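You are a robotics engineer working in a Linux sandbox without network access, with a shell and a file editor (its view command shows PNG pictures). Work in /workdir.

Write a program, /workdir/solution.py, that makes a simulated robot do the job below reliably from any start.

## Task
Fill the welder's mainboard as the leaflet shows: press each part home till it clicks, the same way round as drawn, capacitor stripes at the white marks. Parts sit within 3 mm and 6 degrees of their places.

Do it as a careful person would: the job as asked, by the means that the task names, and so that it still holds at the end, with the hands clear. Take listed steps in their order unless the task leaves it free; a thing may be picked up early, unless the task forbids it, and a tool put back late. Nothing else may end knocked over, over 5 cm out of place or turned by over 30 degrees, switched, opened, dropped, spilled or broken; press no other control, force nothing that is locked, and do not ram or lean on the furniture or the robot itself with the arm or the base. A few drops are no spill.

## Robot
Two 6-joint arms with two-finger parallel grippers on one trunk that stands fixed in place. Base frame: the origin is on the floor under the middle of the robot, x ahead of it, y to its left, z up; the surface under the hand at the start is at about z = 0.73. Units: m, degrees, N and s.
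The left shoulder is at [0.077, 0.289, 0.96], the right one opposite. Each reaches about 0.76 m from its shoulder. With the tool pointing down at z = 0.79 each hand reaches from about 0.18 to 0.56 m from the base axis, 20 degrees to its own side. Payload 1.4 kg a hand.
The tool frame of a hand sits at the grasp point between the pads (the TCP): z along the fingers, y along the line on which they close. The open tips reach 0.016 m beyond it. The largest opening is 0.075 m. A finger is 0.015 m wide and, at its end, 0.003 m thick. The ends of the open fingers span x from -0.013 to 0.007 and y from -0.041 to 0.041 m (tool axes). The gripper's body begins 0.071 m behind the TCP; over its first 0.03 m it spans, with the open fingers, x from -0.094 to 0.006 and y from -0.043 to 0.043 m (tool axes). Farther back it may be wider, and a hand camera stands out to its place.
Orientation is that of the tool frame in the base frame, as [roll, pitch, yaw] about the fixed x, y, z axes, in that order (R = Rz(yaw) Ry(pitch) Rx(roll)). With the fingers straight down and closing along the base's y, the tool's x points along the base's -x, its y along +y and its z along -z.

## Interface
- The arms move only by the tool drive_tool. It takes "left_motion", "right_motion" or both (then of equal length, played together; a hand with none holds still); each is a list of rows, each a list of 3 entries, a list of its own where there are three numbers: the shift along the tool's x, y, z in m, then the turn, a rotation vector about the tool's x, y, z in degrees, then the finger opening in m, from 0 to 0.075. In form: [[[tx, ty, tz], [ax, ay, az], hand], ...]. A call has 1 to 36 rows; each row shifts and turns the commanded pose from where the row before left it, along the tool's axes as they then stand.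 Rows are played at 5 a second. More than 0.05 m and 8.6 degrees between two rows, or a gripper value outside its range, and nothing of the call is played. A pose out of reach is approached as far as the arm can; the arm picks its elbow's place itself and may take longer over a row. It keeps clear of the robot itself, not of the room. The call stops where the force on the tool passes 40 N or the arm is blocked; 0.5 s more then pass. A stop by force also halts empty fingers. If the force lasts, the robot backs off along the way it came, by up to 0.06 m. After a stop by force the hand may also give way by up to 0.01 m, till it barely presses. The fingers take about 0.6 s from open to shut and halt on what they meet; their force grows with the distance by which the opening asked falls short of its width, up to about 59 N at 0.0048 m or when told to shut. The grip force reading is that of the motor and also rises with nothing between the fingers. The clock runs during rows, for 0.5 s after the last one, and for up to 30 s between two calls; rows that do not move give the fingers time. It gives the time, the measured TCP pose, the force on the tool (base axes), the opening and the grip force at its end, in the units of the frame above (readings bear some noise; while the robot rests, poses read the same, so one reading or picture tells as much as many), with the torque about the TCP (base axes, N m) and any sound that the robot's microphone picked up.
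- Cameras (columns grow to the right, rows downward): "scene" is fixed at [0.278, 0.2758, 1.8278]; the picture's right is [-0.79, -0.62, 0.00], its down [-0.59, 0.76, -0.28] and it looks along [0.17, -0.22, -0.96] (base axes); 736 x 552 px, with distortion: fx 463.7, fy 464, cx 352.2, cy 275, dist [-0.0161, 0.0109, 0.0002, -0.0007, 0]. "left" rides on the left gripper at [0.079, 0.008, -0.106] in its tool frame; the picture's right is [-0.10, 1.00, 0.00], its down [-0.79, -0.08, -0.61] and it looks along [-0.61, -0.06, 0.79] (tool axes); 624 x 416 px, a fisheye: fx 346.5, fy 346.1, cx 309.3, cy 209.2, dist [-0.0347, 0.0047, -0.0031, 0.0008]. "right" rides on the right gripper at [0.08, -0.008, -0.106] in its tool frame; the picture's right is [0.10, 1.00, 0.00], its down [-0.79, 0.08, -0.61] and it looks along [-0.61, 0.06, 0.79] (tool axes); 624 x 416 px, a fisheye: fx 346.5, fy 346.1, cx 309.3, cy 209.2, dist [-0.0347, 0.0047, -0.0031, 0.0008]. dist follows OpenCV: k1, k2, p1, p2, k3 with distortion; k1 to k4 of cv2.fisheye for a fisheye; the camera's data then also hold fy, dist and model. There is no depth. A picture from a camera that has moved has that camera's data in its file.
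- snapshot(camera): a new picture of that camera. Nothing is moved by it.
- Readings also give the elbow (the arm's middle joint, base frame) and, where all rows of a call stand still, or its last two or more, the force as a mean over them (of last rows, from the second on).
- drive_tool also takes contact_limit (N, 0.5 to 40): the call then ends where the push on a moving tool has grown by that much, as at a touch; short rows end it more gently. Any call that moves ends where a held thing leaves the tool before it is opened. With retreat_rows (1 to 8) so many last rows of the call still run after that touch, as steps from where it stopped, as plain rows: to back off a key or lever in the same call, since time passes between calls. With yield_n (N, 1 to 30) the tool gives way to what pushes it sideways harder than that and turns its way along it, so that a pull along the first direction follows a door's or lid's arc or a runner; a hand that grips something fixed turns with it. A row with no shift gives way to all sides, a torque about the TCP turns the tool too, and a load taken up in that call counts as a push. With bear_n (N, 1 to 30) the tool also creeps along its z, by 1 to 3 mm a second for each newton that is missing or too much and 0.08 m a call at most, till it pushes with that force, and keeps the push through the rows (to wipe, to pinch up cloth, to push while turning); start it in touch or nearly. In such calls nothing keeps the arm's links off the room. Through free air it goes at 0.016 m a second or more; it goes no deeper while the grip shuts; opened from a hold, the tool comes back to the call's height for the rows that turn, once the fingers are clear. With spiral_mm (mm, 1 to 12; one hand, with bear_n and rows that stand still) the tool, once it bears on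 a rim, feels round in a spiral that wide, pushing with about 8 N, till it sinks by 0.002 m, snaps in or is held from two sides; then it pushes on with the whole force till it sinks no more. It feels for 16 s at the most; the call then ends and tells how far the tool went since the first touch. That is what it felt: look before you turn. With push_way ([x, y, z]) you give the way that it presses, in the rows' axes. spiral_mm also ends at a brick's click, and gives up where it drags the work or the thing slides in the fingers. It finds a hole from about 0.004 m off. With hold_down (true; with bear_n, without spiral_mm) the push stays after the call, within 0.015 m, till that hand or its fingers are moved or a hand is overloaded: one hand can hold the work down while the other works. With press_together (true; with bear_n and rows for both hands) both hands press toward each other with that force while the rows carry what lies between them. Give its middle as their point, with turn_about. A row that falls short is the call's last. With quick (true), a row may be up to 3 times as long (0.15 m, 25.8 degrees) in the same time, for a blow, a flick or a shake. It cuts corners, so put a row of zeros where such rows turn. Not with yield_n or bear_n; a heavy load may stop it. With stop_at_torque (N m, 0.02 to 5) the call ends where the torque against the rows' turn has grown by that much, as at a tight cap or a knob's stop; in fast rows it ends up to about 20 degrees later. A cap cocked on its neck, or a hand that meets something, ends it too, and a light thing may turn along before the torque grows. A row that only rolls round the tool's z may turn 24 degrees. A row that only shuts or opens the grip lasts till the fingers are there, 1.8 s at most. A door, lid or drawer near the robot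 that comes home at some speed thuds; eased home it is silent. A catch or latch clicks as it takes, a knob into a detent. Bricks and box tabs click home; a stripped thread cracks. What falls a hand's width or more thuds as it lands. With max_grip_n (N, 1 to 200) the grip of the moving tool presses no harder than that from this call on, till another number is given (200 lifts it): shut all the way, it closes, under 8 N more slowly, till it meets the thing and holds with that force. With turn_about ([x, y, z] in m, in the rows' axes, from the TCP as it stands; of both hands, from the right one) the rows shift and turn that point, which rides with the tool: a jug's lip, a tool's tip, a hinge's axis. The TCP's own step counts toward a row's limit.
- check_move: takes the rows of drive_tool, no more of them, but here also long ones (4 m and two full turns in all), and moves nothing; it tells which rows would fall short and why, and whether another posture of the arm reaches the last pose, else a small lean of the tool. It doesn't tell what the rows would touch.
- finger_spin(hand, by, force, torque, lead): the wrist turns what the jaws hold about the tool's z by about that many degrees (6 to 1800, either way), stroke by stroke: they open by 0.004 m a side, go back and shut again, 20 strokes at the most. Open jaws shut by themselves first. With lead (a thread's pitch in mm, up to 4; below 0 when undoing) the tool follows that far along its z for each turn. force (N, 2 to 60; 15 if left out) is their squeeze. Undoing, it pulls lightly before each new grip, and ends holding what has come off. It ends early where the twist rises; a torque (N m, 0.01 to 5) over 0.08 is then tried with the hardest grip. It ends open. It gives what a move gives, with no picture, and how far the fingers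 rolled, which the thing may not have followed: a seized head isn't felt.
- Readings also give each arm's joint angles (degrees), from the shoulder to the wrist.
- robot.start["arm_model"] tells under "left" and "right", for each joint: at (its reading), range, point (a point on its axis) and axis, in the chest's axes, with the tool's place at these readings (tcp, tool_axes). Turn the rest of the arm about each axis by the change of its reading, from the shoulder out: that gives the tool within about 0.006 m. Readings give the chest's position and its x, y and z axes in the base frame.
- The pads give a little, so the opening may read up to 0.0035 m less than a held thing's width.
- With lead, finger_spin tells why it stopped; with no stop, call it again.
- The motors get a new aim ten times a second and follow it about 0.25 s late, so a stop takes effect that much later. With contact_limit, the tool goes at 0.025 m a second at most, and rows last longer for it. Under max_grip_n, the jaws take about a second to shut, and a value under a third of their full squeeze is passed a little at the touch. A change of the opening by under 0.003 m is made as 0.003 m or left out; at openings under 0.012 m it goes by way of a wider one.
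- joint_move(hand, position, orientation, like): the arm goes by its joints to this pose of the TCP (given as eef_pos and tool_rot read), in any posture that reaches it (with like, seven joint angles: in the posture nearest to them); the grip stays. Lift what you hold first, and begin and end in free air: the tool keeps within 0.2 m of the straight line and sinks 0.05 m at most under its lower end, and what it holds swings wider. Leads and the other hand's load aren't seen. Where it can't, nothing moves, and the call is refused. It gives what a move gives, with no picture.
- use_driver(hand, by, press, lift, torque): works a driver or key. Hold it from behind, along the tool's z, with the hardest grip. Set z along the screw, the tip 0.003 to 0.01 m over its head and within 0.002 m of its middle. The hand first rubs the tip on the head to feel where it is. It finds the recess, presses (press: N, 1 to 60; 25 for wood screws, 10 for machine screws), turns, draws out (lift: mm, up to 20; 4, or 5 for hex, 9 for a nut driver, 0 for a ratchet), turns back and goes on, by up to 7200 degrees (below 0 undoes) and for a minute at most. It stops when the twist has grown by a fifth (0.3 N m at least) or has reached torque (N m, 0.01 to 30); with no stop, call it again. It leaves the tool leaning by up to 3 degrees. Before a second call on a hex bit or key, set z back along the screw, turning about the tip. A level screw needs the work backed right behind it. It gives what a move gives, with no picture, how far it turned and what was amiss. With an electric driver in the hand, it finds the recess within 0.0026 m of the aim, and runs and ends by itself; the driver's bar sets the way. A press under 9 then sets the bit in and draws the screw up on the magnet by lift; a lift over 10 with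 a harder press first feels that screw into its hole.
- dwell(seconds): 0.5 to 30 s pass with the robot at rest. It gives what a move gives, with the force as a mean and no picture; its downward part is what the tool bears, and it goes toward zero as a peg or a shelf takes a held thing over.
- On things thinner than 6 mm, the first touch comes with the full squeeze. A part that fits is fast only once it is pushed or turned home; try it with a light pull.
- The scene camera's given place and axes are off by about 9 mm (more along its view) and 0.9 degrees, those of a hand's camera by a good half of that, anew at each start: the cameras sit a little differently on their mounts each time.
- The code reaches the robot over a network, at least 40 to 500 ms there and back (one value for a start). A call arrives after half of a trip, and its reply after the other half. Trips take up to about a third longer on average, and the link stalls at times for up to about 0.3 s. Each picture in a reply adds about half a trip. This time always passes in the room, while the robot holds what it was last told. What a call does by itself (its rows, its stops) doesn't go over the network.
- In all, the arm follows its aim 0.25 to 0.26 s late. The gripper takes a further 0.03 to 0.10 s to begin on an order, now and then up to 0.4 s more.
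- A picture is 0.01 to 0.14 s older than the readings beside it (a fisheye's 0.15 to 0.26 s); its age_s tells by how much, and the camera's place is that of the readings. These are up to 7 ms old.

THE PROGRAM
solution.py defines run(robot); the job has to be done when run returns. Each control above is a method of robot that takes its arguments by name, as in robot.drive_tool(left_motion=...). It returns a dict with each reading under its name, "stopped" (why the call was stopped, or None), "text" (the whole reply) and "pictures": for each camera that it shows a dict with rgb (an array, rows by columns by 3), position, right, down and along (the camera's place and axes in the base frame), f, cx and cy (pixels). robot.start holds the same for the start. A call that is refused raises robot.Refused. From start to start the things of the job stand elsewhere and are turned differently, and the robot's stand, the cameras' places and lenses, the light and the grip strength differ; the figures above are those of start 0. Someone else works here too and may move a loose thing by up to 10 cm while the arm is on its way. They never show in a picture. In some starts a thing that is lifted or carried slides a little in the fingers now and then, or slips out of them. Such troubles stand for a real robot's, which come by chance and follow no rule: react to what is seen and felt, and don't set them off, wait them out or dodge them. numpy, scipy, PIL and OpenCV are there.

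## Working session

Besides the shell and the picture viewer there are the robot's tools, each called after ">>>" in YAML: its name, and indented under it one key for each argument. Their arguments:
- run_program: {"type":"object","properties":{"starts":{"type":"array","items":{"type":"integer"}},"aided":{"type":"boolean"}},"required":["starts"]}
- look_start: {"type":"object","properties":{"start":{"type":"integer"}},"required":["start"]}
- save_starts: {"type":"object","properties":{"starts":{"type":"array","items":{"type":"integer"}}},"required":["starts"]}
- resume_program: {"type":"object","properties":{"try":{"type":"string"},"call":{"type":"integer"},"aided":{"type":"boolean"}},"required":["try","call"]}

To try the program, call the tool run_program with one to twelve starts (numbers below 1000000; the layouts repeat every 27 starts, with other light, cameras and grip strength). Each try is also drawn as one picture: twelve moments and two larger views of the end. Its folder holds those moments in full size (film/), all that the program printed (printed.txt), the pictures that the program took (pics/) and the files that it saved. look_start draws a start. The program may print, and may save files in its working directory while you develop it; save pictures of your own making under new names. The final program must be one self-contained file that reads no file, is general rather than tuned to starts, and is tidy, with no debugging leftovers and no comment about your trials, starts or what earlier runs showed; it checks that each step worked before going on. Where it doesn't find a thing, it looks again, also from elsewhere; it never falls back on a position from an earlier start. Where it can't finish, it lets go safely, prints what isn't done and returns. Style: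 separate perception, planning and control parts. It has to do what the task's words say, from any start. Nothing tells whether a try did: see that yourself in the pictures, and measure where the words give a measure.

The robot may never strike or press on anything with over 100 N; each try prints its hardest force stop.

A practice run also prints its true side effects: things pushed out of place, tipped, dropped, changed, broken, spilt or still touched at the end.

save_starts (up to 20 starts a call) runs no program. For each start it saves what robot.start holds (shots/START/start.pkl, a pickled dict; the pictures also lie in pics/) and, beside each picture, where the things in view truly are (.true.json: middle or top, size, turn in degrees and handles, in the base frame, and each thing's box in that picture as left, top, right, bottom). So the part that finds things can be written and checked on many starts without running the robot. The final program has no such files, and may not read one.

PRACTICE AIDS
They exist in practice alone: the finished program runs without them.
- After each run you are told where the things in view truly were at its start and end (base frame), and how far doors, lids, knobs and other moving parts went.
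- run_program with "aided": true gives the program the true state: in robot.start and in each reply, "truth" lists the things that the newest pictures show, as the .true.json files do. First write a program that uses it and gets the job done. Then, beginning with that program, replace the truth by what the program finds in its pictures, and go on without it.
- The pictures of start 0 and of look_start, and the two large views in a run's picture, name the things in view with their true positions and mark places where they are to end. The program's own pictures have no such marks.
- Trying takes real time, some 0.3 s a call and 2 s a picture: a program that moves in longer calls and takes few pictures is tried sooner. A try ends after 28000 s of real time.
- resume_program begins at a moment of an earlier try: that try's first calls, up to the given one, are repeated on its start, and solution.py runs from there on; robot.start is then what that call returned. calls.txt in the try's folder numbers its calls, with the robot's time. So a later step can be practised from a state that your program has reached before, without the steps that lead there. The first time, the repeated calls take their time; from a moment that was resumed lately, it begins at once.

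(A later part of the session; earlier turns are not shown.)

```bash
cd /workdir/dev; cat src/c1_view.py
```

```text
TABLE = 0.73
WORK_AREA = np.array([[0.24, -0.62], [0.72, 0.62]])
SIGHT = 0.42
UNLIKE = 9.0
# Cells of the table behind the board, in the board's frame.
BEHIND_BOARD = np.dstack(np.meshgrid(row(181, 5 * MM), np.arange(0.09, 0.3, 5 * MM), -BOARD_HEIGHT))


class Item:
    """A loose part and where it was last seen; a stray one wasn't found as the parts are laid out."""

    def __init__(self, kind, frame, stray=False):
        self.kind, self.frame, self.stray = kind, frame, stray
        self.merit = self.likeness = self.fill = 0.0

    def centre(self):
        return apply(self.frame, self.kind.middle)

    def squared(self):
        return upright(self.frame[:3, 3], yaw_of(self.frame))


class Scene:
    """What is known of the board and its parts; sought is the part in work, as last known."""

    def __init__(self):
        self.board = None
        self.filled = []
        self.loose = []
        self.sought = None
        self.paper = np.zeros(BEHIND_BOARD.shape[:2], np.float32)
        self.stand = None

    def place_stand(self, votes):
        """Put the leaflet's stand, in the board's frame, where a strip of paper has mat before it and at both sides."""
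        self.paper += votes
        foot = best_placing(self.paper, BEHIND_BOARD, range(-21, 22, 3), lambda points: (
            2 * within(points, (-0.21, 0), (0.21, 0.03)) - within(points, (-0.24, -0.03), (0.24, 0.03))))
        self.stand = foot @ pose((0, -4 * MM, 0), turn([-12 * DEG, 0, 0]))

    def move_board(self, board):
        """Take a better estimate of the board's pose; the parts were placed by it."""
        for item in self.loose:
            item.frame = board @ inverse(self.board) @ item.frame
        self.board = board

    def items(self, kind):
        return [item for item in self.loose if item.kind.base is kind]

    def missing(self, kind):
        """How many parts of this kind are neither seated nor known to lie somewhere."""
        return sum(place.kind is kind and place not in self.filled for place in LEAFLET) - len(self.items(kind))

    def table(self):
        return self.board[2, 3] - BOARD_HEIGHT

    def on_table(self):
        return [item for item in self.loose if item.frame[2, 3] < self.table() + BOARD_HEIGHT / 2]

    def board_pieces(self):
        return ([(BARE_BOARD, HERE)] + [(place.shape, place.frame) for place in LEAFLET]
                + [(shape, place.seat) for place in self.filled for shape, _ in place.kind.pieces])


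def within(points, low, high):
    return ((points[..., :2] > low) & (points[..., :2] < high)).all(axis=-1)


def best_placing(votes, cells, yaws, pattern):
    """The pose, among these cells and degrees of yaw, at which a pattern of weights gathers the most votes."""
    steps = row(101, cells[0, 1, 0] - cells[0, 0, 0])
    offsets, placings = np.dstack(np.meshgrid(steps, steps, 0)), []
    for yaw in np.radians(yaws):
        score = cv2.filter2D(votes, -1, np.float32(pattern(offsets @ turn(UP * yaw))), borderType=cv2.BORDER_CONSTANT)
        placings.append((score.max(), upright(cells[np.unravel_index(score.argmax(), score.shape)], yaw)))
    return max(placings, key=lambda placing: placing[0])[1]


def disc(radius):
    return cv2.getStructuringElement(cv2.MORPH_ELLIPSE, (2 * radius + 1,) * 2)


def mat_blue(image):
    red, green, blue = np.moveaxis(image, -1, 0)
    return (blue > 1.15 * red) & (blue > green) & (green > 0.72 * blue) & (blue > 80)


def tones(image):
    return np.log(np.asarray(image, np.float32) + 30)


def mismatch(seen, expected, shade, tint):
    """How unlike two colours are, given their leeway in brightness and in hue."""
    difference = tones(seen) - tones(expected)
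    light = difference.mean(axis=-1)
    hue = ((difference - light[..., None]) ** 2).sum(axis=-1)
    return np.minimum((light / shade) ** 2 + hue / tint ** 2, UNLIKE)


def surface(image, region, colour):
    """A plain surface's colour across the picture, continued under what lies on it."""
    small = cv2.resize(image, None, fx=0.25, fy=0.25, interpolation=cv2.INTER_AREA)
    region = cv2.resize(np.float32(region), None, fx=0.25, fy=0.25, interpolation=cv2.INTER_AREA) > 0.99
    plain = np.float32(colour)
    for shade, tint, reach in ((0.3, 0.07, 10), (0.16, 0.05, 6), (0.13, 0.04, 4), (0.12, 0.035, 3)):
        weight = np.float32(region * (1 - mismatch(small, plain, shade, tint) / UNLIKE) ** 2 + 1e-6)
        stack = np.dstack([small * weight[..., None], weight])
        stack = blurred(stack, reach) + 0.01 * blurred(stack, 4 * reach)
        plain = stack[..., :3] / stack[..., 3:]
    return cv2.resize(plain, image.shape[1::-1])


def grip_prior(kind, grip, slide, sink, pitch):
    """How far a held part may slide between the pads, sink, and pitch about them."""
    closing, up = np.eye(3)[1], grip[:3, 2]
    frame = pose(apply(grip, kind.pinch), np.c_[np.cross(closing, up), closing, up])
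    return carried(spread((slide, 0.7, sink), (1, pitch, 5 if kind.round else 1)), inverse(frame) @ grip)


class View(Picture):
    """A hand camera's picture with its place in the room."""

    def __init__(self, lens, rgb, tool, mount, hand_pieces):
        super().__init__(lens, rgb, UP)
        self.hand = Body(hand_pieces, mount)
        self.whole = np.r_[0, 0, lens.size]
        self.hold(tool, mount)
        self.balance()

    def hold(self, tool, mount):
        """Set the tool's pose in the room, and before the camera."""
        self.camera, self.mount = tool @ inverse(mount), mount
        self.up, self.hand.frame = self.camera[2, :3], mount

    def balance(self):
        """Scale the colours so that the mat has its usual one."""
        image = self.image[::4, ::4]
        mat = mat_blue(image) & (image[..., 2] < 250)
        if mat.sum() > 200:
            self.image *= np.float32(MAT) / np.median(image[mat], axis=0)

    def body(self, pieces, frame):
        return Body(pieces, inverse(self.camera) @ frame)

    def part(self, item):
        return self.body(item.kind.pieces, item.frame)

    def fixtures(self, scene):
        return [self.body(scene.board_pieces(), scene.board), self.body([(CRADLE, HERE)], scene.board), self.hand]

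    def scenery(self, scene, without=None):
        return self.fixtures(scene) + [self.part(item) for item in scene.loose if item is not without]

    def ground(self, pixels, height):
        """Where the rays through these pixels meet a level plane."""
        rays = self.lens.ray(pixels) @ self.camera[:3, :3].T
        return self.camera[:3, 3] + rays * (height - self.camera[2, 3]) / np.minimum(rays[..., 2:], -0.05)

    def pixel(self, point):
        return self.lens.project(apply(inverse(self.camera), point))

    def sample(self, layer, points):
        return cv2.remap(layer, np.float32(self.pixel(points)), None, cv2.INTER_LINEAR)

    def exposure(self, body, others):
        """The share of a body that is in the picture and not hidden."""
        pixels = self.lens.project(body.points())
        window = self.lens.window(body.points(), 1)
        if (window[2:] - window[:2]).min() < 4:
            return 0.0
        shown, alone = (Rendering(self.lens, bodies, window, self.up, 1).mask(0).sum()
                        for bodies in ([body] + others, [body]))
        return shown / max(alone, 1) * ((pixels > 0) & (pixels < self.lens.size)).all(axis=1).mean()

    def find_mount(self, expected, prior):
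        """Where the tool truly sits before the camera, from the fingers' outline."""
        fits = []
        for depth in (-7 * MM, 0, 7 * MM):
            bodies = [Body(self.hand.pieces, shifted(self.mount, UP * depth))]
            self.slide(bodies, 0, 24, 3)
            fits.append(self.fit(bodies, 0, prior, (6, 4, 3, 3, 2, 2, 1.5, 1, 1), expected))
        return max(fits, key=lambda fit: fit.likeness)

    def guess_board(self):
        """The board's rough pose: where a rectangle of its size takes in the most green and the least mat."""
        red, green, blue = np.moveaxis(blurred(self.image, 1.5), -1, 0)
        votes = np.float32((green > 1.25 * red) & (green > 1.15 * blue)) - ((blue > 1.25 * red) & (blue > 1.1 * green))
        votes[Rendering(self.lens, [self.hand], self.whole, self.up, 1).mask(0)] = 0
        cells = np.dstack(np.meshgrid(*(np.arange(*span, 4 * MM) for span in WORK_AREA.T), TABLE + BOARD_HEIGHT))
        corner = BARE_BOARD.outline.max(axis=0)[:2]
        return best_placing(self.sample(votes, cells), cells, range(-135, -45, 2),
                            lambda points: within(points, -corner, corner))

    def paper_votes(self, scene):
        """For the cells behind the board: 1 where something covers the mat, -1 where it is bare, 0 where unseen."""
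        votes = np.float32(1 - 2 * mat_blue(blurred(self.image, 1.5)))
        votes[Rendering(self.lens, self.scenery(scene), self.whole, self.up, 1).patch > 0] = 0
        return self.sample(votes, apply(scene.board, BEHIND_BOARD))

    def fit_board(self, scene, rough=False, extra=()):
        """The board's pose before the camera."""
        bodies = self.scenery(scene) + list(extra)
        if rough:
            whole = [Body(bodies[0].pieces + bodies[1].pieces, bodies[0].frame), self.hand]
            self.slide(whole, 0, 60, 5)
            bodies[0].frame = self.fit(whole, 0, spread(20, 5), (8, 6, 4, 3)).frame
        for scale in (3, 1.8, 1):
            bodies[1].frame = bodies[0].frame
            fit = self.fit(bodies, 0, spread(5, 1.5), (scale,))
        return fit

    def fit_item(self, item, others, prior, reach=0, scales=(4, 2.5, 1.5, 1)):
        """A part's pose in the room; the prior is in the room's axes."""
        bodies = [self.part(item)] + others
        if reach:
            self.slide(bodies, 0, reach, 2.5)
            self.keep_height(bodies[0], item)
        fit = self.fit(bodies, 0, carried(prior, pose(rotation=item.frame[:3, :3])), scales)
        fit.frame = self.camera @ fit.frame
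        return fit

    def find_held(self, kind, taken, scene):
        """The held part's pose before the camera, and whether it has slid from where it was taken."""
        others = self.scenery(scene)

        def fitted(grip, *leeway):
            bodies = [Body(kind.pieces, self.mount @ grip)] + others
            return self.fit(bodies, 0, grip_prior(kind, grip, *leeway), (2.5, 1.5, 1, 1))

        def best(fits):
            return max(fits, key=lambda fit: fit.likeness)

        fit = unmoved = fitted(taken, 0.2, 3, 0.03)
        depths = np.arange(4 * MM, kind.size[2] - kind.tips - 2 * MM, 5 * MM)
        if fit.likeness < 0.8:
            sunk = best(fitted(taken @ pose(-UP * depth), 0.2, 2, 0.03) for depth in depths)
            fit = sunk if sunk.likeness > max(fit.likeness + 0.15, 0.65) else fit
        if fit.likeness < 0.55 and kind is not FUSE:
            swung = best(fitted(turned(taken @ pose(-UP * depth), kind.pinch + UP * depth, [0, pitch * DEG, 0]), 3, 4, 5)
                         for depth in (0, 8 * MM) for pitch in (-39, -26, -13, 13, 26, 39))
            if swung.likeness > max(fit.likeness + 0.25, 0.7) and angle_between(fit.frame, swung.frame) > 11 * DEG:
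                fit = swung
        return fit, fit is not unmoved

    def keep_height(self, body, item):
        """Move a body along its ray, back to the item's height."""
        seen = apply(body.frame, item.kind.middle)
        share = (item.centre()[2] - self.camera[2, 3]) / min(self.camera[2, :3] @ seen, -0.02)
        body.frame = shifted(body.frame, seen * (share - 1))


class Search:
    """Finds the loose parts in a view: what the bare scene doesn't explain is matched to them."""

    def __init__(self, view, scene):
        self.view, self.scene = view, scene
        bare = view.fixtures(scene) + [view.body([(STAND, HERE)], scene.board @ scene.stand)]
        drawn = Rendering(view.lens, bare, view.whole, view.up, 1)
        points = view.ground(np.dstack(np.meshgrid(*map(np.arange, view.lens.size))), scene.table())[..., :2]
        near = within(points, *WORK_AREA) & (np.linalg.norm(points - view.camera[:2, 3], axis=-1) < SIGHT)
        on_mat, on_board = drawn.patch == 0, (drawn.paints == PCB).all(axis=1)[drawn.patch]
        self.novelty = mismatch(view.image, drawn.paint(drawn.match_colours(view.image, 1.5)), 0.3, 0.1)
        for region, colour, tint in ((on_mat, MAT, 0.035), (on_board, PCB, 0.07)):
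            plain = surface(view.image, region & near, colour)
            shade = np.where(view.image.sum(axis=-1) < plain.sum(axis=-1), 0.17, 0.09)
            self.novelty[region] = mismatch(view.image, plain, shade, tint)[region]
        table = self.table_top(points, on_mat & near & (mismatch(view.image, MAT, 0.3, 0.06) < 4))
        self.on_mat, self.on_board = (cv2.erode(np.uint8(region & near), disc(2)) > 0
                                      for region in (on_mat & table, on_board))

    @staticmethod
    def table_top(points, mat):
        """Pixels that lie within the outline of the mat."""
        mat = cv2.erode(np.uint8(mat), disc(2)) > 0
        cells = np.clip((points - WORK_AREA[0]) / (2 * MM), 0, 999).astype(np.int32)
        plan = np.zeros((1000, 1000), np.uint8)
        if mat.any():
            cv2.fillConvexPoly(plan, cv2.convexHull(cells[mat]), 1)
        return plan[cells[..., 1], cells[..., 0]] > 0

    def run(self):
        """Bring the scene's loose parts up to date; gives the new ones."""
        scene, sought = self.scene, self.scene.sought
        self.update()
        poses = laid_out_poses(scene.table())
        if sought is None or scene.missing(sought.kind.base) <= 0:
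            return self.discover(poses, self.on_mat)
        lost = sought.kind.base
        found = self.discover({**poses, **stray_poses(sought, scene.table())}, self.on_mat, lost)
        if scene.missing(lost) > 0:
            found += self.discover(stray_poses(sought, scene.board[2, 3] + 3 * MM), self.on_board, lost)
        return found

    def update(self):
        """Follow the known parts that are in view, and forget those that have gone."""
        view, scene = self.view, self.scene
        for item in sorted(scene.loose, key=self.distance):
            others = view.scenery(scene, item)
            if self.distance(item) > SIGHT or view.exposure(view.part(item), others) < 0.75:
                continue
            found = self.refined(item, others, reach=14)
            if (found.likeness > 0.5 and found.fill > 0.1 and not self.overlaps(found, item)
                    and not (item.stray and self.mistaken(found, others))):
                item.frame, item.likeness = found.frame, found.likeness
            else:
                scene.loose.remove(item)

    def mistaken(self, item, others):
        """Whether the same part in another attitude matches clearly better."""
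        rival = self.explain(self.view.pixel(item.centre()), stray_poses(item, item.frame[2, 3]), others)
        return rival is not None and rival.merit > 1.25 * item.merit

    def discover(self, poses, region, lost=None):
        """Add to the scene the parts that lie in a region, each in one of its given poses."""
        view, found = self.view, []
        left = np.float32(region & (self.novelty > 0.6 * UNLIKE))
        for item in self.scene.loose:
            left[self.covered(item)] = 0
        for _ in range(20):
            _, strength, _, seed = cv2.minMaxLoc(blurred(left, 3.5) * left)
            if strength < 0.55:
                break
            item = self.explain(np.array(seed), poses, view.scenery(self.scene))
            cv2.circle(left, seed, 12, 0, -1)
            if item and item.fill > 0.25 and item.likeness > 0.72:
                item.stray = item.kind.base is lost
                left[self.covered(item)] = 0
                if self.stands_out(item):
                    self.scene.loose.append(item)
                    found.append(item)
        return found

    def distance(self, item):
        return np.linalg.norm(item.centre() - self.view.camera[:3, 3])

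    def covered(self, item, margin=4):
        drawn = Rendering(self.view.lens, [self.view.part(item)], self.view.whole, self.view.up, 1)
        return cv2.dilate(np.uint8(drawn.mask(0)), disc(margin)) > 0

    def stands_out(self, item):
        """Whether a part is in full view, and more than a piece of the leaflet or another large thing."""
        view, scene = self.view, self.scene
        if within(apply(inverse(scene.board @ scene.stand), item.centre()), (-0.26, -0.02), (0.26, 0.2)):
            return False
        around = self.covered(item, 9) & ~self.covered(item)
        for other in scene.loose:
            around &= ~self.covered(other)
        return (around.any() and (self.novelty[around] > 0.6 * UNLIKE).mean() < 0.4
                and view.exposure(view.part(item), view.scenery(scene)) > 0.75 and not self.overlaps(item))

    def overlaps(self, item, former=None):
        return any(np.linalg.norm(item.centre() - other.centre()) < 0.4 * (min(item.kind.size) + min(other.kind.size))
                   for other in self.scene.loose if other is not former)

    def explain(self, seed, poses, others):
        """The part that best accounts for the pixels round a seed."""
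        guesses = [sorted((self.placed(kind, frame, seed) for frame in frames), key=lambda item: -item.merit)[:2]
                   for kind, frames in poses.items()]
        leading = sorted(guesses, key=lambda pair: -pair[0].merit)[:3 if len(poses) == len(KINDS) else 5]
        fitted = [self.refined(item, others) for pair in leading for item in pair if item.merit > 0]
        return max(fitted, key=lambda item: item.merit, default=None)

    def placed(self, kind, frame, seed):
        """A part in this attitude, moved round the seed to where its colours match best."""
        view = self.view
        height = apply(frame, kind.middle)[2]
        item = Item(kind, shifted(frame, view.ground(seed, height) - apply(frame, kind.middle)))
        body = view.part(item)
        reach = int(0.4 * np.ptp(view.lens.project(body.points()), axis=0).max()) + 2
        _, item.merit, _, best = cv2.minMaxLoc(self.gains([body], reach)[0])
        item.frame = shifted(item.frame, view.ground(seed + best - reach, height) - item.centre())
        return item

    def gains(self, bodies, reach):
        """By how many pixels the first body explains the picture better, at each shift; and its area."""
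        view = self.view
        window = view.lens.window(bodies[0].points(), 1)
        total = np.zeros((2 * reach + 1,) * 2, np.float32)
        if (window[2:] - window[:2]).min() < 4:
            return total, 1
        drawn = Rendering(view.lens, bodies, window, view.up, 1)
        size, middle = tuple(window[2:] - window[:2] + 2 * reach), tuple((window[2:] + window[:2] - 1) / 2)
        image, novelty = (cv2.getRectSubPix(np.float32(layer), size, middle) for layer in (view.image, self.novelty))
        shown = drawn.mask(0)
        levels = np.round(drawn.colours[:, 0] / drawn.paints[:, 0] * 3)
        classes = np.unique(np.c_[drawn.paints, levels], axis=0, return_inverse=True)[1].ravel()[drawn.patch]
        for index in np.unique(classes[shown]):
            mask = shown & (classes == index)
            colour = drawn.colours[drawn.patch[mask]].mean(axis=0)
            gain = novelty - mismatch(image, colour, 0.27, 0.075 + 0.3 * tones(colour).std()) - 1
            total += cv2.matchTemplate(np.float32(gain), np.float32(mask), cv2.TM_CCORR)
        return total / UNLIKE, max(shown.sum(), 1)

    def refined(self, item, others, reach=0):
        """The item fitted to the picture; its merit is the area that it explains, by how well."""
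        fit = self.view.fit_item(item, others, spread((8, 8, 2.5), (1, 1, 20)), reach, (3, 2, 1.3, 1))
        item = Item(item.kind, fit.frame, item.stray)
        gain, area = self.gains([self.view.part(item)] + others, 0)
        item.likeness, item.fill = fit.likeness, gain[0, 0] / area
        item.merit = gain[0, 0] * max(fit.likeness - 0.5, 0) ** 2
        return item


def laid_out_poses(table):
    """Upright poses in which the parts are laid out."""
    return {kind: [upright(UP * table, (yaw - 90) * DEG) for yaw in (-36, -12, 12, 36)] for kind in KINDS}


def stray_poses(last, level):
    """Poses in which a part may have come to rest; of two that look the same, the nearer to its last one."""
    before, poses = last.frame @ last.kind.attitude, {}
    for kind, yaw in itertools.product(last.kind.base.stances, range(0, 360, 24)):
        frame = upright(UP * level, yaw * DEG)
        turns = [angle_between(before, frame @ kind.attitude @ upright(0, half)) for half in (0, np.pi)]
        if kind.base.sided or turns[0] < turns[1] + 15 * DEG:
            poses.setdefault(kind, []).append(frame)
    return poses
```

```bash
cd /workdir/dev; cat src/g_job.py
```

```text
# --------------------------------------------------------------------- Job

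TRAVEL, APPROACH, CREEP = 35 * MM, 12 * MM, 4 * MM
# Tool poses on the left side, as x, y, z, yaw and tilt.
PARKED = (0.32, 0.46, 0.96, 0, 0)
BOARD_VIEWS = ((0.36, 0.2, 0.96, -22, 14), (0.5, 0.1, 0.92, 0, 15))
TABLE_VIEWS = ((0.5, 0.3, 0.94, 0, 8), (0.49, 0.47, 0.94, 0, 8), (0.33, 0.46, 0.95, 0, 0), (0.34, 0.27, 0.95, 0, 0))
OTHER_VIEWS = ((0.33, 0.08, 0.95, 0, 0), (0.46, 0.05, 0.94, 0, 5), (0.43, 0.2, 0.95, -25, 8), (0.42, 0.38, 0.96, 25, 5))
AIM_LEEWAY = np.array([1.2 * MM, 1.2 * MM, 2.5 * MM, 1.3 * DEG, 1.3 * DEG, 0.6 * DEG])
GRASP_LEEWAY = np.array([1.8 * MM, 1.8 * MM, 1.3 * MM, 2 * DEG, 2 * DEG, 2 * DEG])
# How far from its corner, along and across, a part may seem to be when it is truly there.
CORNER_LEEWAY = np.array([2.5, 5.0]) * MM
# Newtons down and toward the corner, and degrees of pitch, as a part is pressed home.
PRESSES = ((13, 1, 0), (19, 0, 0), (25, 0, 0), (30, 0, 0), (26, 0, -4), (28, 0, 8), (30, 0, -4))
ROUNDS = 14


def station(hand, view):
    x, y, z, yaw, tilt = view
    return tool_pose((x, SIDES[hand] * y, z), SIDES[hand] * yaw * DEG, tilt * DEG)


def pinched(kind, grip):
    """The nearest pose in the tool's frame in which a part lies squarely between the pads."""
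    along = grip[:3, 2 if kind.round else np.argmax(np.abs(grip[1, :3]))]
    wanted = along * ([1, 0, 1] if kind.round else [0, 1, 0])
    rotation = turn(np.cross(along, wanted / np.linalg.norm(wanted))) @ grip[:3, :3]
    return pose(apply(grip, kind.middle) * [1, 0, 1] - rotation @ kind.middle, rotation)


class Dropped(Exception):
    """The part has left the fingers."""


class Worker:
    """One arm with its camera, and the part that it holds.

    taken is that part's pose in the tool's frame as it was grasped or has slid to since; grip, as it was last seen.
    """

    def __init__(self, robot, planner, hand):
        self.hand, self.planner, self.calibration, self.scene = hand, planner, planner.calibration, planner.scene
        self.arm = Arm(robot, hand, self.calibration)
        self.eye = Eye(robot, self.arm)
        self.kind = self.grip = self.taken = None
        self.like = ""  #dev

    def carry_level(self):
        return (TABLE if self.scene.board is None else self.scene.table()) + BOARD_HEIGHT + CARRY_HEIGHT

    def rise(self):
        """Straight up, till the fingers and what they hold are above everything."""
        arm = self.arm
        for _ in range(3):
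            tool = arm.tool()
            lowest = apply(self.part(), self.kind.outline)[:, 2].min() if self.kind else tool[2, 3] - 16 * MM
            if lowest < self.carry_level() - 10 * MM:
                with contextlib.suppress(Halted):
                    arm.glide((shifted(tool, UP * (self.carry_level() - lowest)), APPROACH))
        arm.correction = HERE
        arm.regain_step()

    def cross(self, goal, *legs):
        """Move the tool over everything to a goal; a wide turn goes by the middle of the two postures."""
        arm, way = self.arm, [goal]
        self.rise()
        if angle_between(arm.tool(), goal) > 60 * DEG:
            middle = arm.tool((arm.links + self.planner.posture(self.hand, goal)[0]) / 2)
            way.insert(0, at_height(middle, max(arm.tool()[2, 3], goal[2, 3]) + 15 * MM))
        self.check_hold()
        arm.glide(*[(stage, TRAVEL) for stage in way], *legs)
        self.check_hold()

    def travel(self, spot):
        """Go to a station; False if the arm is stopped on the way."""
        try:
            self.cross(station(self.hand, spot))
        except Halted:
            return False
        return True

    def survey(self, spots):
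        """Look from these stations, to place the board and the parts."""
        arm, eye, scene = self.arm, self.eye, self.scene
        self.rise()
        arm.jaw = 0
        for spot in filter(self.travel, spots):
            view = eye.look()
            if spot == BOARD_VIEWS[0]:
                eye.settle_mount(view)
                view.hold(arm.tool(), eye.mount)
            if self.calibration.board is None:
                scene.board = view.guess_board()
            self.sight_board(view, view.fit_board(scene, rough=True))
            if self.calibration.board is not None:
                scene.place_stand(view.paper_votes(scene))
                if spot not in BOARD_VIEWS:
                    Search(view, scene).run()

    def sight_board(self, view, fit):
        """Learn the arm's errors from the board's fit in a view."""
        seen = inverse(view.mount) @ fit.frame
        if fit.likeness > 0.55 and self.calibration.sight(self.hand, self.arm.links, seen, fit.information):
            self.scene.move_board(self.calibration.board)
            view.hold(self.arm.tool(), view.mount)

    def approach(self, pick):
        """Go over a part and look; False if things have changed since the plan was made."""
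        scene, item = self.scene, pick.item
        self.rise()
        self.arm.jaw = WIDEST
        lookout = self.planner.lookout(pick)
        self.cross(at_height(lookout, self.carry_level() + 16 * MM), (lookout, APPROACH))
        view = self.eye.look()
        self.sight_board(view, view.fit_board(scene))
        before = item.frame
        new = Search(view, scene).run()
        say("look", item in scene.loose, item.frame is not before, [(i.kind.name, i.frame[:3, 3].round(3)) for i in new], mmdeg(pose_error(before, item.frame)), round(float(item.likeness), 2))  #dev
        return (item in scene.loose and np.linalg.norm(item.frame[:3, 3] - before[:3, 3]) < 12 * MM
                and all(np.linalg.norm(other.centre() - item.centre()) > 0.12 for other in new))

    def close_in(self, pick, height):
        """Bring the open fingers to this height over their grasp, by sight; False if they don't get there."""
        arm, item, grasp = self.arm, pick.item, pick.grasp
        item.frame = item.squared()
        goal = shifted(item.frame @ grasp.tool, UP * height)
        arm.glide((shifted(goal, UP * 4 * MM), 8 * MM))
        flat = grasp.tips < 3 * MM
        if flat and not height:
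            # The fingers end at the table, so a light touch tells its height.
            arm.creep(shifted(goal, -6 * MM * UP))
            item.frame = at_height(item.frame, arm.tool()[2, 3] - grasp.tool[2, 3] + grasp.tips)
        view = self.eye.look()
        prior = spread((3, 3, 0.3 if flat else 2), (0.5, 0.5, 2))
        fit = view.fit_item(item, view.scenery(self.scene, item), prior, reach=14)
        note("down", kind=item.kind.name, frame=fit.frame, height=height)  #dev
        say("down", mmdeg(pose_error(arm.tool(), goal)), mmdeg(pose_error(item.frame, fit.frame)), round(float(fit.likeness), 2))  #dev
        if fit.likeness < 0.4:
            return False
        item.frame = upright(fit.frame[:3, 3], yaw_of(fit.frame))
        goal = shifted(item.frame @ grasp.tool, UP * height)
        for _ in range(4):
            if not arm.steer(goal, GRASP_LEEWAY * [1, 1, 6 if height else 1, 1, 1, 1]):
                break
        return np.linalg.norm(pose_error(arm.tool(), goal)[:2 if height else 3]) < 5 * MM

    def pick(self, plan):
        """Take hold of a part that the hand has approached; False if the fingers don't get it."""
        arm, item, grasp = self.arm, plan.pick.item, plan.pick.grasp
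        opening = grasp.width + 2 * plan.pick.gap
        arm.jaw = min(opening, WIDEST)
        above = item.kind.size[2] + 22 * MM - grasp.tool[2, 3]
        if not (self.close_in(plan.pick, above) and self.close_in(plan.pick, 0)):
            return False
        grip = inverse(arm.tool()) @ item.frame
        arm.set_jaw(0)
        say("shut", round(arm.opening / MM, 1), round(grasp.width / MM, 1), mmdeg(pose_error(arm.tool(), item.frame @ grasp.tool)))  #dev
        if not (grasp.width - 5 * MM if plan.place else 2 * MM) < arm.opening < grasp.width + 3 * MM:
            arm.set_jaw(opening)
            return False
        self.scene.loose.remove(item)
        arm.sounds.clear()
        self.kind = item.kind
        self.grip = self.taken = pinched(item.kind, grip)
        note("taken", kind=item.kind.name, taken=self.taken)  #dev
        return True

    def clicked(self):
        return self.arm.sounds[-1:] == ["snap"]

    def check_hold(self):
        if self.kind and self.arm.opening < 2 * MM:
            raise Dropped

    def part(self):
        return self.arm.tool() @ self.grip

    def move_part(self, goal, pace):
        self.arm.glide((goal @ inverse(self.grip), pace))
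        self.check_hold()

    def carry(self, goal):
        self.cross(at_height(goal, self.carry_level()) @ inverse(self.grip))

    def let_go(self, opening):
        if self.kind:
            self.scene.sought = Item(self.kind, self.part())
        self.kind = self.grip = self.taken = None
        with contextlib.suppress(Halted):
            self.arm.set_jaw(opening)
        self.rise()

    def set_down(self, plan):
        """Stand the held part on the table; one that is rolled on the way has to be looked for afterwards."""
        arm, release = self.arm, plan.pick.release
        rolled = release is not plan.pick.grasp
        if rolled:
            self.kind, self.grip = release.kind, inverse(release.tool)
        self.carry(plan.spot)
        if not rolled:
            self.find_held(self.eye.look())
        with contextlib.suppress(Halted):
            self.move_part(shifted(plan.spot, UP * 14 * MM), APPROACH)
            for _ in range(2):
                arm.steer(shifted(plan.spot, UP * 10 * MM) @ inverse(self.grip), 1.5 * GRASP_LEEWAY)
            arm.creep(shifted(plan.spot, -3 * MM * UP) @ inverse(self.grip))
            arm.bear(self.grip[:3, 3], -4 * UP, -UP, rows=3)
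            arm.relax()
        self.check_hold()
        part = self.part()
        say("set down", mmdeg(pose_error(plan.spot, part)), self.like, arm.reply[self.hand + "_force"])  #dev
        if not rolled:
            frame = upright((*part[:2, 3], self.scene.table()), yaw_of(part))
            self.scene.loose.append(Item(self.kind, frame, plan.pick.item.stray))
        self.let_go(release.width + 2 * plan.drop.gap)

    def observe(self, learn=False):
        """Find the held part and the board in a new picture, and correct the arm's pose; False without the board."""
        arm, scene = self.arm, self.scene
        self.check_hold()
        view = self.eye.look()
        held = [Body(self.kind.pieces, view.mount @ self.grip)]
        board = view.fit_board(scene, extra=held)
        if board.likeness < 0.45:
            board = max(board, view.fit_board(scene, True, held), key=lambda fit: fit.likeness)
        if board.likeness > 0.35:
            arm.correction = HERE
            if learn:
                self.sight_board(view, board)
            arm.correction = scene.board @ inverse(board.frame) @ view.mount @ inverse(arm.tool())
        view.hold(arm.tool(), view.mount)
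        self.find_held(view)
        note("observe", kind=KINDS.index(self.kind), part=view.mount @ self.grip, board=board.frame, filled=[LEAFLET.index(p) for p in scene.filled], grip=self.taken, sboard=scene.board)  #dev
        self.like = f"b{board.likeness:.2f} " + self.like  #dev
        return board.likeness > 0.35

    def find_held(self, view):
        fit, slid = view.find_held(self.kind, self.taken, self.scene)
        self.grip = inverse(view.mount) @ fit.frame
        self.like = f"p{fit.likeness:.2f} {step_between(self.taken, self.grip)[2] / MM:.1f}" + f" SLIP {mmdeg(step_between(self.taken, self.grip))}" * slid  #dev
        if slid:
            self.taken = pinched(self.kind, self.grip)

    def seat_error(self, place, point=np.zeros(3)):
        """How far a point of the held part is from where it belongs, in the board's axes."""
        return apply(inverse(self.scene.board @ place.seat) @ self.part(), point) - point

    def report(self, tag, place, entry):  #dev
        say(tag.ljust(6), (self.seat_error(place, entry.corner) / MM).round(1), (step_between(self.scene.board @ place.seat, self.part())[3:] / DEG).round(1), self.like, "SNAP" * self.clicked(), f"F{self.arm.reply[self.hand + '_force'][2]}" * (tag[0] == "F"))  #dev
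        self.like = ""  #dev

    def touch_down(self, place, entry):
        """Set the part's low corner down inside the socket; False if the board isn't seen."""
        arm, goal = self.arm, self.scene.board @ place.seat @ entry.frame
        for height, pace in ((20 * MM, APPROACH), (8 * MM, CREEP)):
            self.move_part(shifted(goal, UP * height + [2 * MM, 0, 0]), pace)
            seen = self.observe()
            self.report("hover", place, entry)  #dev
        if not seen:
            return False
        for _ in range(5):
            if not arm.nudge(self.grip, goal, 5 * MM, AIM_LEEWAY):
                break
        self.report("aim", place, entry)  #dev
        corner = apply(self.grip, entry.corner)
        arm.lower(corner, self.part()[2, 3] - goal[2, 3] + 2 * MM)
        arm.bear(corner, -2.5 * UP, -UP, rows=2)
        self.report("touch", place, entry)  #dev
        return True

    def sweep(self, place, entry):
        """Slide the part's low corner along both walls into the socket's corner; False if it isn't there."""
        arm, seat = self.arm, self.scene.board @ place.seat
        ways = [seat[:3, axis] * entry.sweep[axis] for axis in (1, 0) if entry.sweep[axis]]
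        if not ways or self.clicked():
            return True
        for force, down in ((4.5, 3.3), (7, 4.3)):
            for way in ways:
                goal = shifted(arm.tool(), way * (way @ seat[:3, :3] @ entry.short))
                push = force * way + 1.5 * (sum(ways) - way) * (way is not ways[0]) - down * UP
                arm.bear(apply(self.grip, entry.corner), push, way - 0.5 * UP, goal)
            self.observe()
            self.report("sweep", place, entry)  #dev
            beyond = (self.seat_error(place, entry.corner) * entry.sweep)[:2] / CORNER_LEEWAY
            if beyond.min() > -0.5 or beyond.max() > 1:
                break
        return beyond.max() < 1 and beyond.min() > -1.5

    def press(self, place, entry):
        """Right the part in its corner and press it home, harder and harder and at last rocking, till it clicks."""
        arm, seat, foot = self.arm, self.scene.board @ place.seat, self.grip[:3, 3]
        aside = seat[:3, :3] @ entry.sweep
        righted = turned(self.part(), entry.corner, pose_error(self.part(), seat)[3:])
        arm.bear(foot, -6 * UP + 2.5 * aside, -UP, righted @ inverse(self.grip), rows=8)
        self.report("F6", place, entry)  #dev
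        for force, share, pitch in PRESSES:
            if self.clicked() or np.abs(self.seat_error(place)[:2]).max() > (7 + 0.4 * force) * MM:
                break
            self.check_hold()
            rocked = turned(arm.tool(), foot, seat[:3, 0] * pitch * DEG)
            with contextlib.suppress(Halted):
                arm.bear(foot, -force * UP + share * aside, -UP, rocked if pitch else None)
            self.report(f"F{force:.0f}", place, entry)  #dev
        arm.relax()

    def seat(self, place, entry):
        """One try at a socket; a part that springs out again is pressed once more."""
        with contextlib.suppress(Halted):
            if self.touch_down(place, entry) and self.sweep(place, entry):
                self.press(place, entry)
        with contextlib.suppress(Halted):
            if self.arm.sounds[-2:] == ["snap", "pop"]:
                self.press(place, entry)
        return self.clicked()

    def insert(self, plan):
        """Bring the held part home and let go of it; False if it is still in the hand."""
        place, taken = plan.place, self.taken
        self.carry(self.scene.board @ place.seat)
        for attempt in range(len(ENTRIES)):
            self.observe(learn=not attempt)
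            slid = step_between(taken, self.taken)
            if np.linalg.norm(slid[:3]) > 8 * MM or np.linalg.norm(slid[3:]) > 8 * DEG:
                say("regrasp", self.like)  #dev
                break
            if self.seat(place, Entry(place.kind, plan.side, attempt)):
                say("RESULT", place.label, attempt)  #dev
                self.let_go(plan.pick.grasp.width + 2 * plan.drop.gap)
                if not self.clicked():
                    raise Dropped
                self.scene.filled.append(place)
                return True
            self.observe()  #dev
            self.report("end", place, Entry(place.kind, plan.side, attempt))  #dev
            self.rise()
        return False


class Job:
    """The whole task: which hand does what, and what is tried after a mishap."""

    def __init__(self, robot):
        self.robot, self.scene = robot, Scene()
        self.planner = Planner(Calibration({hand: Chain(robot.start, hand) for hand in SIDES}), self.scene)
        self.workers = {hand: Worker(robot, self.planner, hand) for hand in SIDES}
        self.active = None

    def park(self):
        if self.active:
            self.active.travel(PARKED)

    def use(self, hand):
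        """Only one arm at a time is over the table; a stop of one resets the command of the other."""
        worker = self.workers[hand]
        if worker is not self.active:
            self.park()
            self.active, worker.arm.in_step = worker, False
        return worker

    def begin(self):
        """Survey the table; False if the board isn't found."""
        for hand, worker in self.workers.items():
            worker.arm.jump(worker.arm.reach(station(hand, PARKED))[0])
        for spots in (BOARD_VIEWS + TABLE_VIEWS, OTHER_VIEWS + BOARD_VIEWS + TABLE_VIEWS):
            for hand in reversed(SIDES):
                self.use(hand).survey(spots)
            say("missing", {kind.name: self.scene.missing(kind) for kind in KINDS if self.scene.missing(kind)})  #dev
            note("layout", board=self.scene.board, loose=[(KINDS.index(i.kind), i.frame) for i in self.scene.loose])  #dev
            if self.planner.calibration.board is not None:
                return True
        return False

    def search(self, kinds):
        """Look round, first where the part in work was last, till all parts of these kinds are found."""
        last = self.scene.sought.frame[:2, 3]
        for hand in sorted(SIDES, key=lambda hand: -SIDES[hand] * last[1]):
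            ahead = last * [1, SIDES[hand]] - [0.08, 0]
            for spot in sorted(TABLE_VIEWS + OTHER_VIEWS, key=lambda spot: np.linalg.norm(spot[:2] - ahead)):
                if all(self.scene.missing(kind) <= 0 for kind in kinds):
                    return
                self.use(hand).survey([spot])
                say("search", hand, spot, [(i.kind.name, i.frame[:3, 3].round(3), round(yaw_of(i.frame) / DEG), round(float(i.likeness), 2)) for i in self.scene.loose if i.stray])  #dev

    def choose(self, place):
        """The next plan for this place; if there is none, the parts round about are looked at afresh."""
        scene = self.scene
        self.search([place.kind])
        plan = self.planner.plan(place)
        for item in scene.items(place.kind) if plan is None else ():
            scene.sought = item
            scene.loose = [other for other in scene.loose if np.linalg.norm(other.centre() - item.centre()) > 0.15]
            self.search(KINDS)
        return plan or self.planner.plan(place) or self.planner.clearing(place)

    def carry_out(self, plan):
        """Follow a plan; True if it ends with the part home."""
        worker = self.use(plan.pick.hand)
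        self.scene.sought = plan.pick.item
        if not worker.approach(plan.pick):
            return False
        self.planner.failed.append(plan.pick)
        if not worker.pick(plan):
            return False
        if plan.place is None:
            self.planner.failed.pop()
            worker.set_down(plan)
        elif worker.insert(plan):
            return True
        else:
            say("RESULT", plan.place.label, "put back")  #dev
            worker.set_down(self.planner.put_back(plan))
        return False

    def free_hand(self, plan):
        """After a mishap: stand what the hand still holds on the table, open it and lift it."""
        worker = self.workers[plan.pick.hand]
        if worker.kind:
            with contextlib.suppress(Dropped, Halted):
                worker.check_hold()
                worker.set_down(self.planner.put_back(plan) if plan.place else plan)
        worker.let_go(max(worker.arm.jaw, plan.pick.grasp.width + 2 * plan.pick.gap))

    def fill(self, place):
        """Bring a part into this place; False if that fails in every round."""
        scene, idle = self.scene, 0
        if place.kind is COVER and scene.filled != LEAFLET[:LEAFLET.index(place)]:
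            return False
        self.planner.failed.clear()
        scene.sought = Item(place.kind, scene.board)
        for _ in range(ROUNDS):
            plan = self.choose(place)
            if plan is None:
                say("RESULT", place.label, "no plan")  #dev
                idle += 1
                if idle == 2:
                    break
                continue
            say("PLAN", place.label, plan.pick.hand, "tilt", round(tilt_of(plan.pick.grasp.tool) / DEG), "side", plan.side, "cost", round(plan.cost, 1), plan.pick.item.frame[:3, 3].round(3), "" if plan.place else f"DETOUR {plan.pick.item.kind.name} h{heading_of(plan.pick.item.frame @ plan.pick.grasp.tool) / DEG:.0f} -> {plan.pick.release.kind.name} {plan.spot[:2, 3].round(2)} h{heading_of(plan.spot @ plan.pick.release.tool) / DEG:.0f} t{tilt_of(plan.pick.release.tool) / DEG:.0f}")  #dev
            try:
                if self.carry_out(plan):
                    return True
            except (Dropped, Halted, self.robot.Refused):
                say("RESULT", place.label, "mishap", _tb.format_exc().split("\n")[-2])  #dev
                self.free_hand(plan)
            except Exception:
                self.free_hand(plan)
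                raise
        return False


def run(robot):
    job = Job(robot)
    try:
        if job.begin():
            for place in LEAFLET:
                job.fill(place)
        job.park()
    except Exception as error:
        print(_tb.format_exc())  #dev
        print(f"Stopped early: {error!r}")
    undone = [place.label for place in LEAFLET if place not in job.scene.filled]
    print("Not seated: " + ", ".join(undone) if undone else "All parts are seated.")
```

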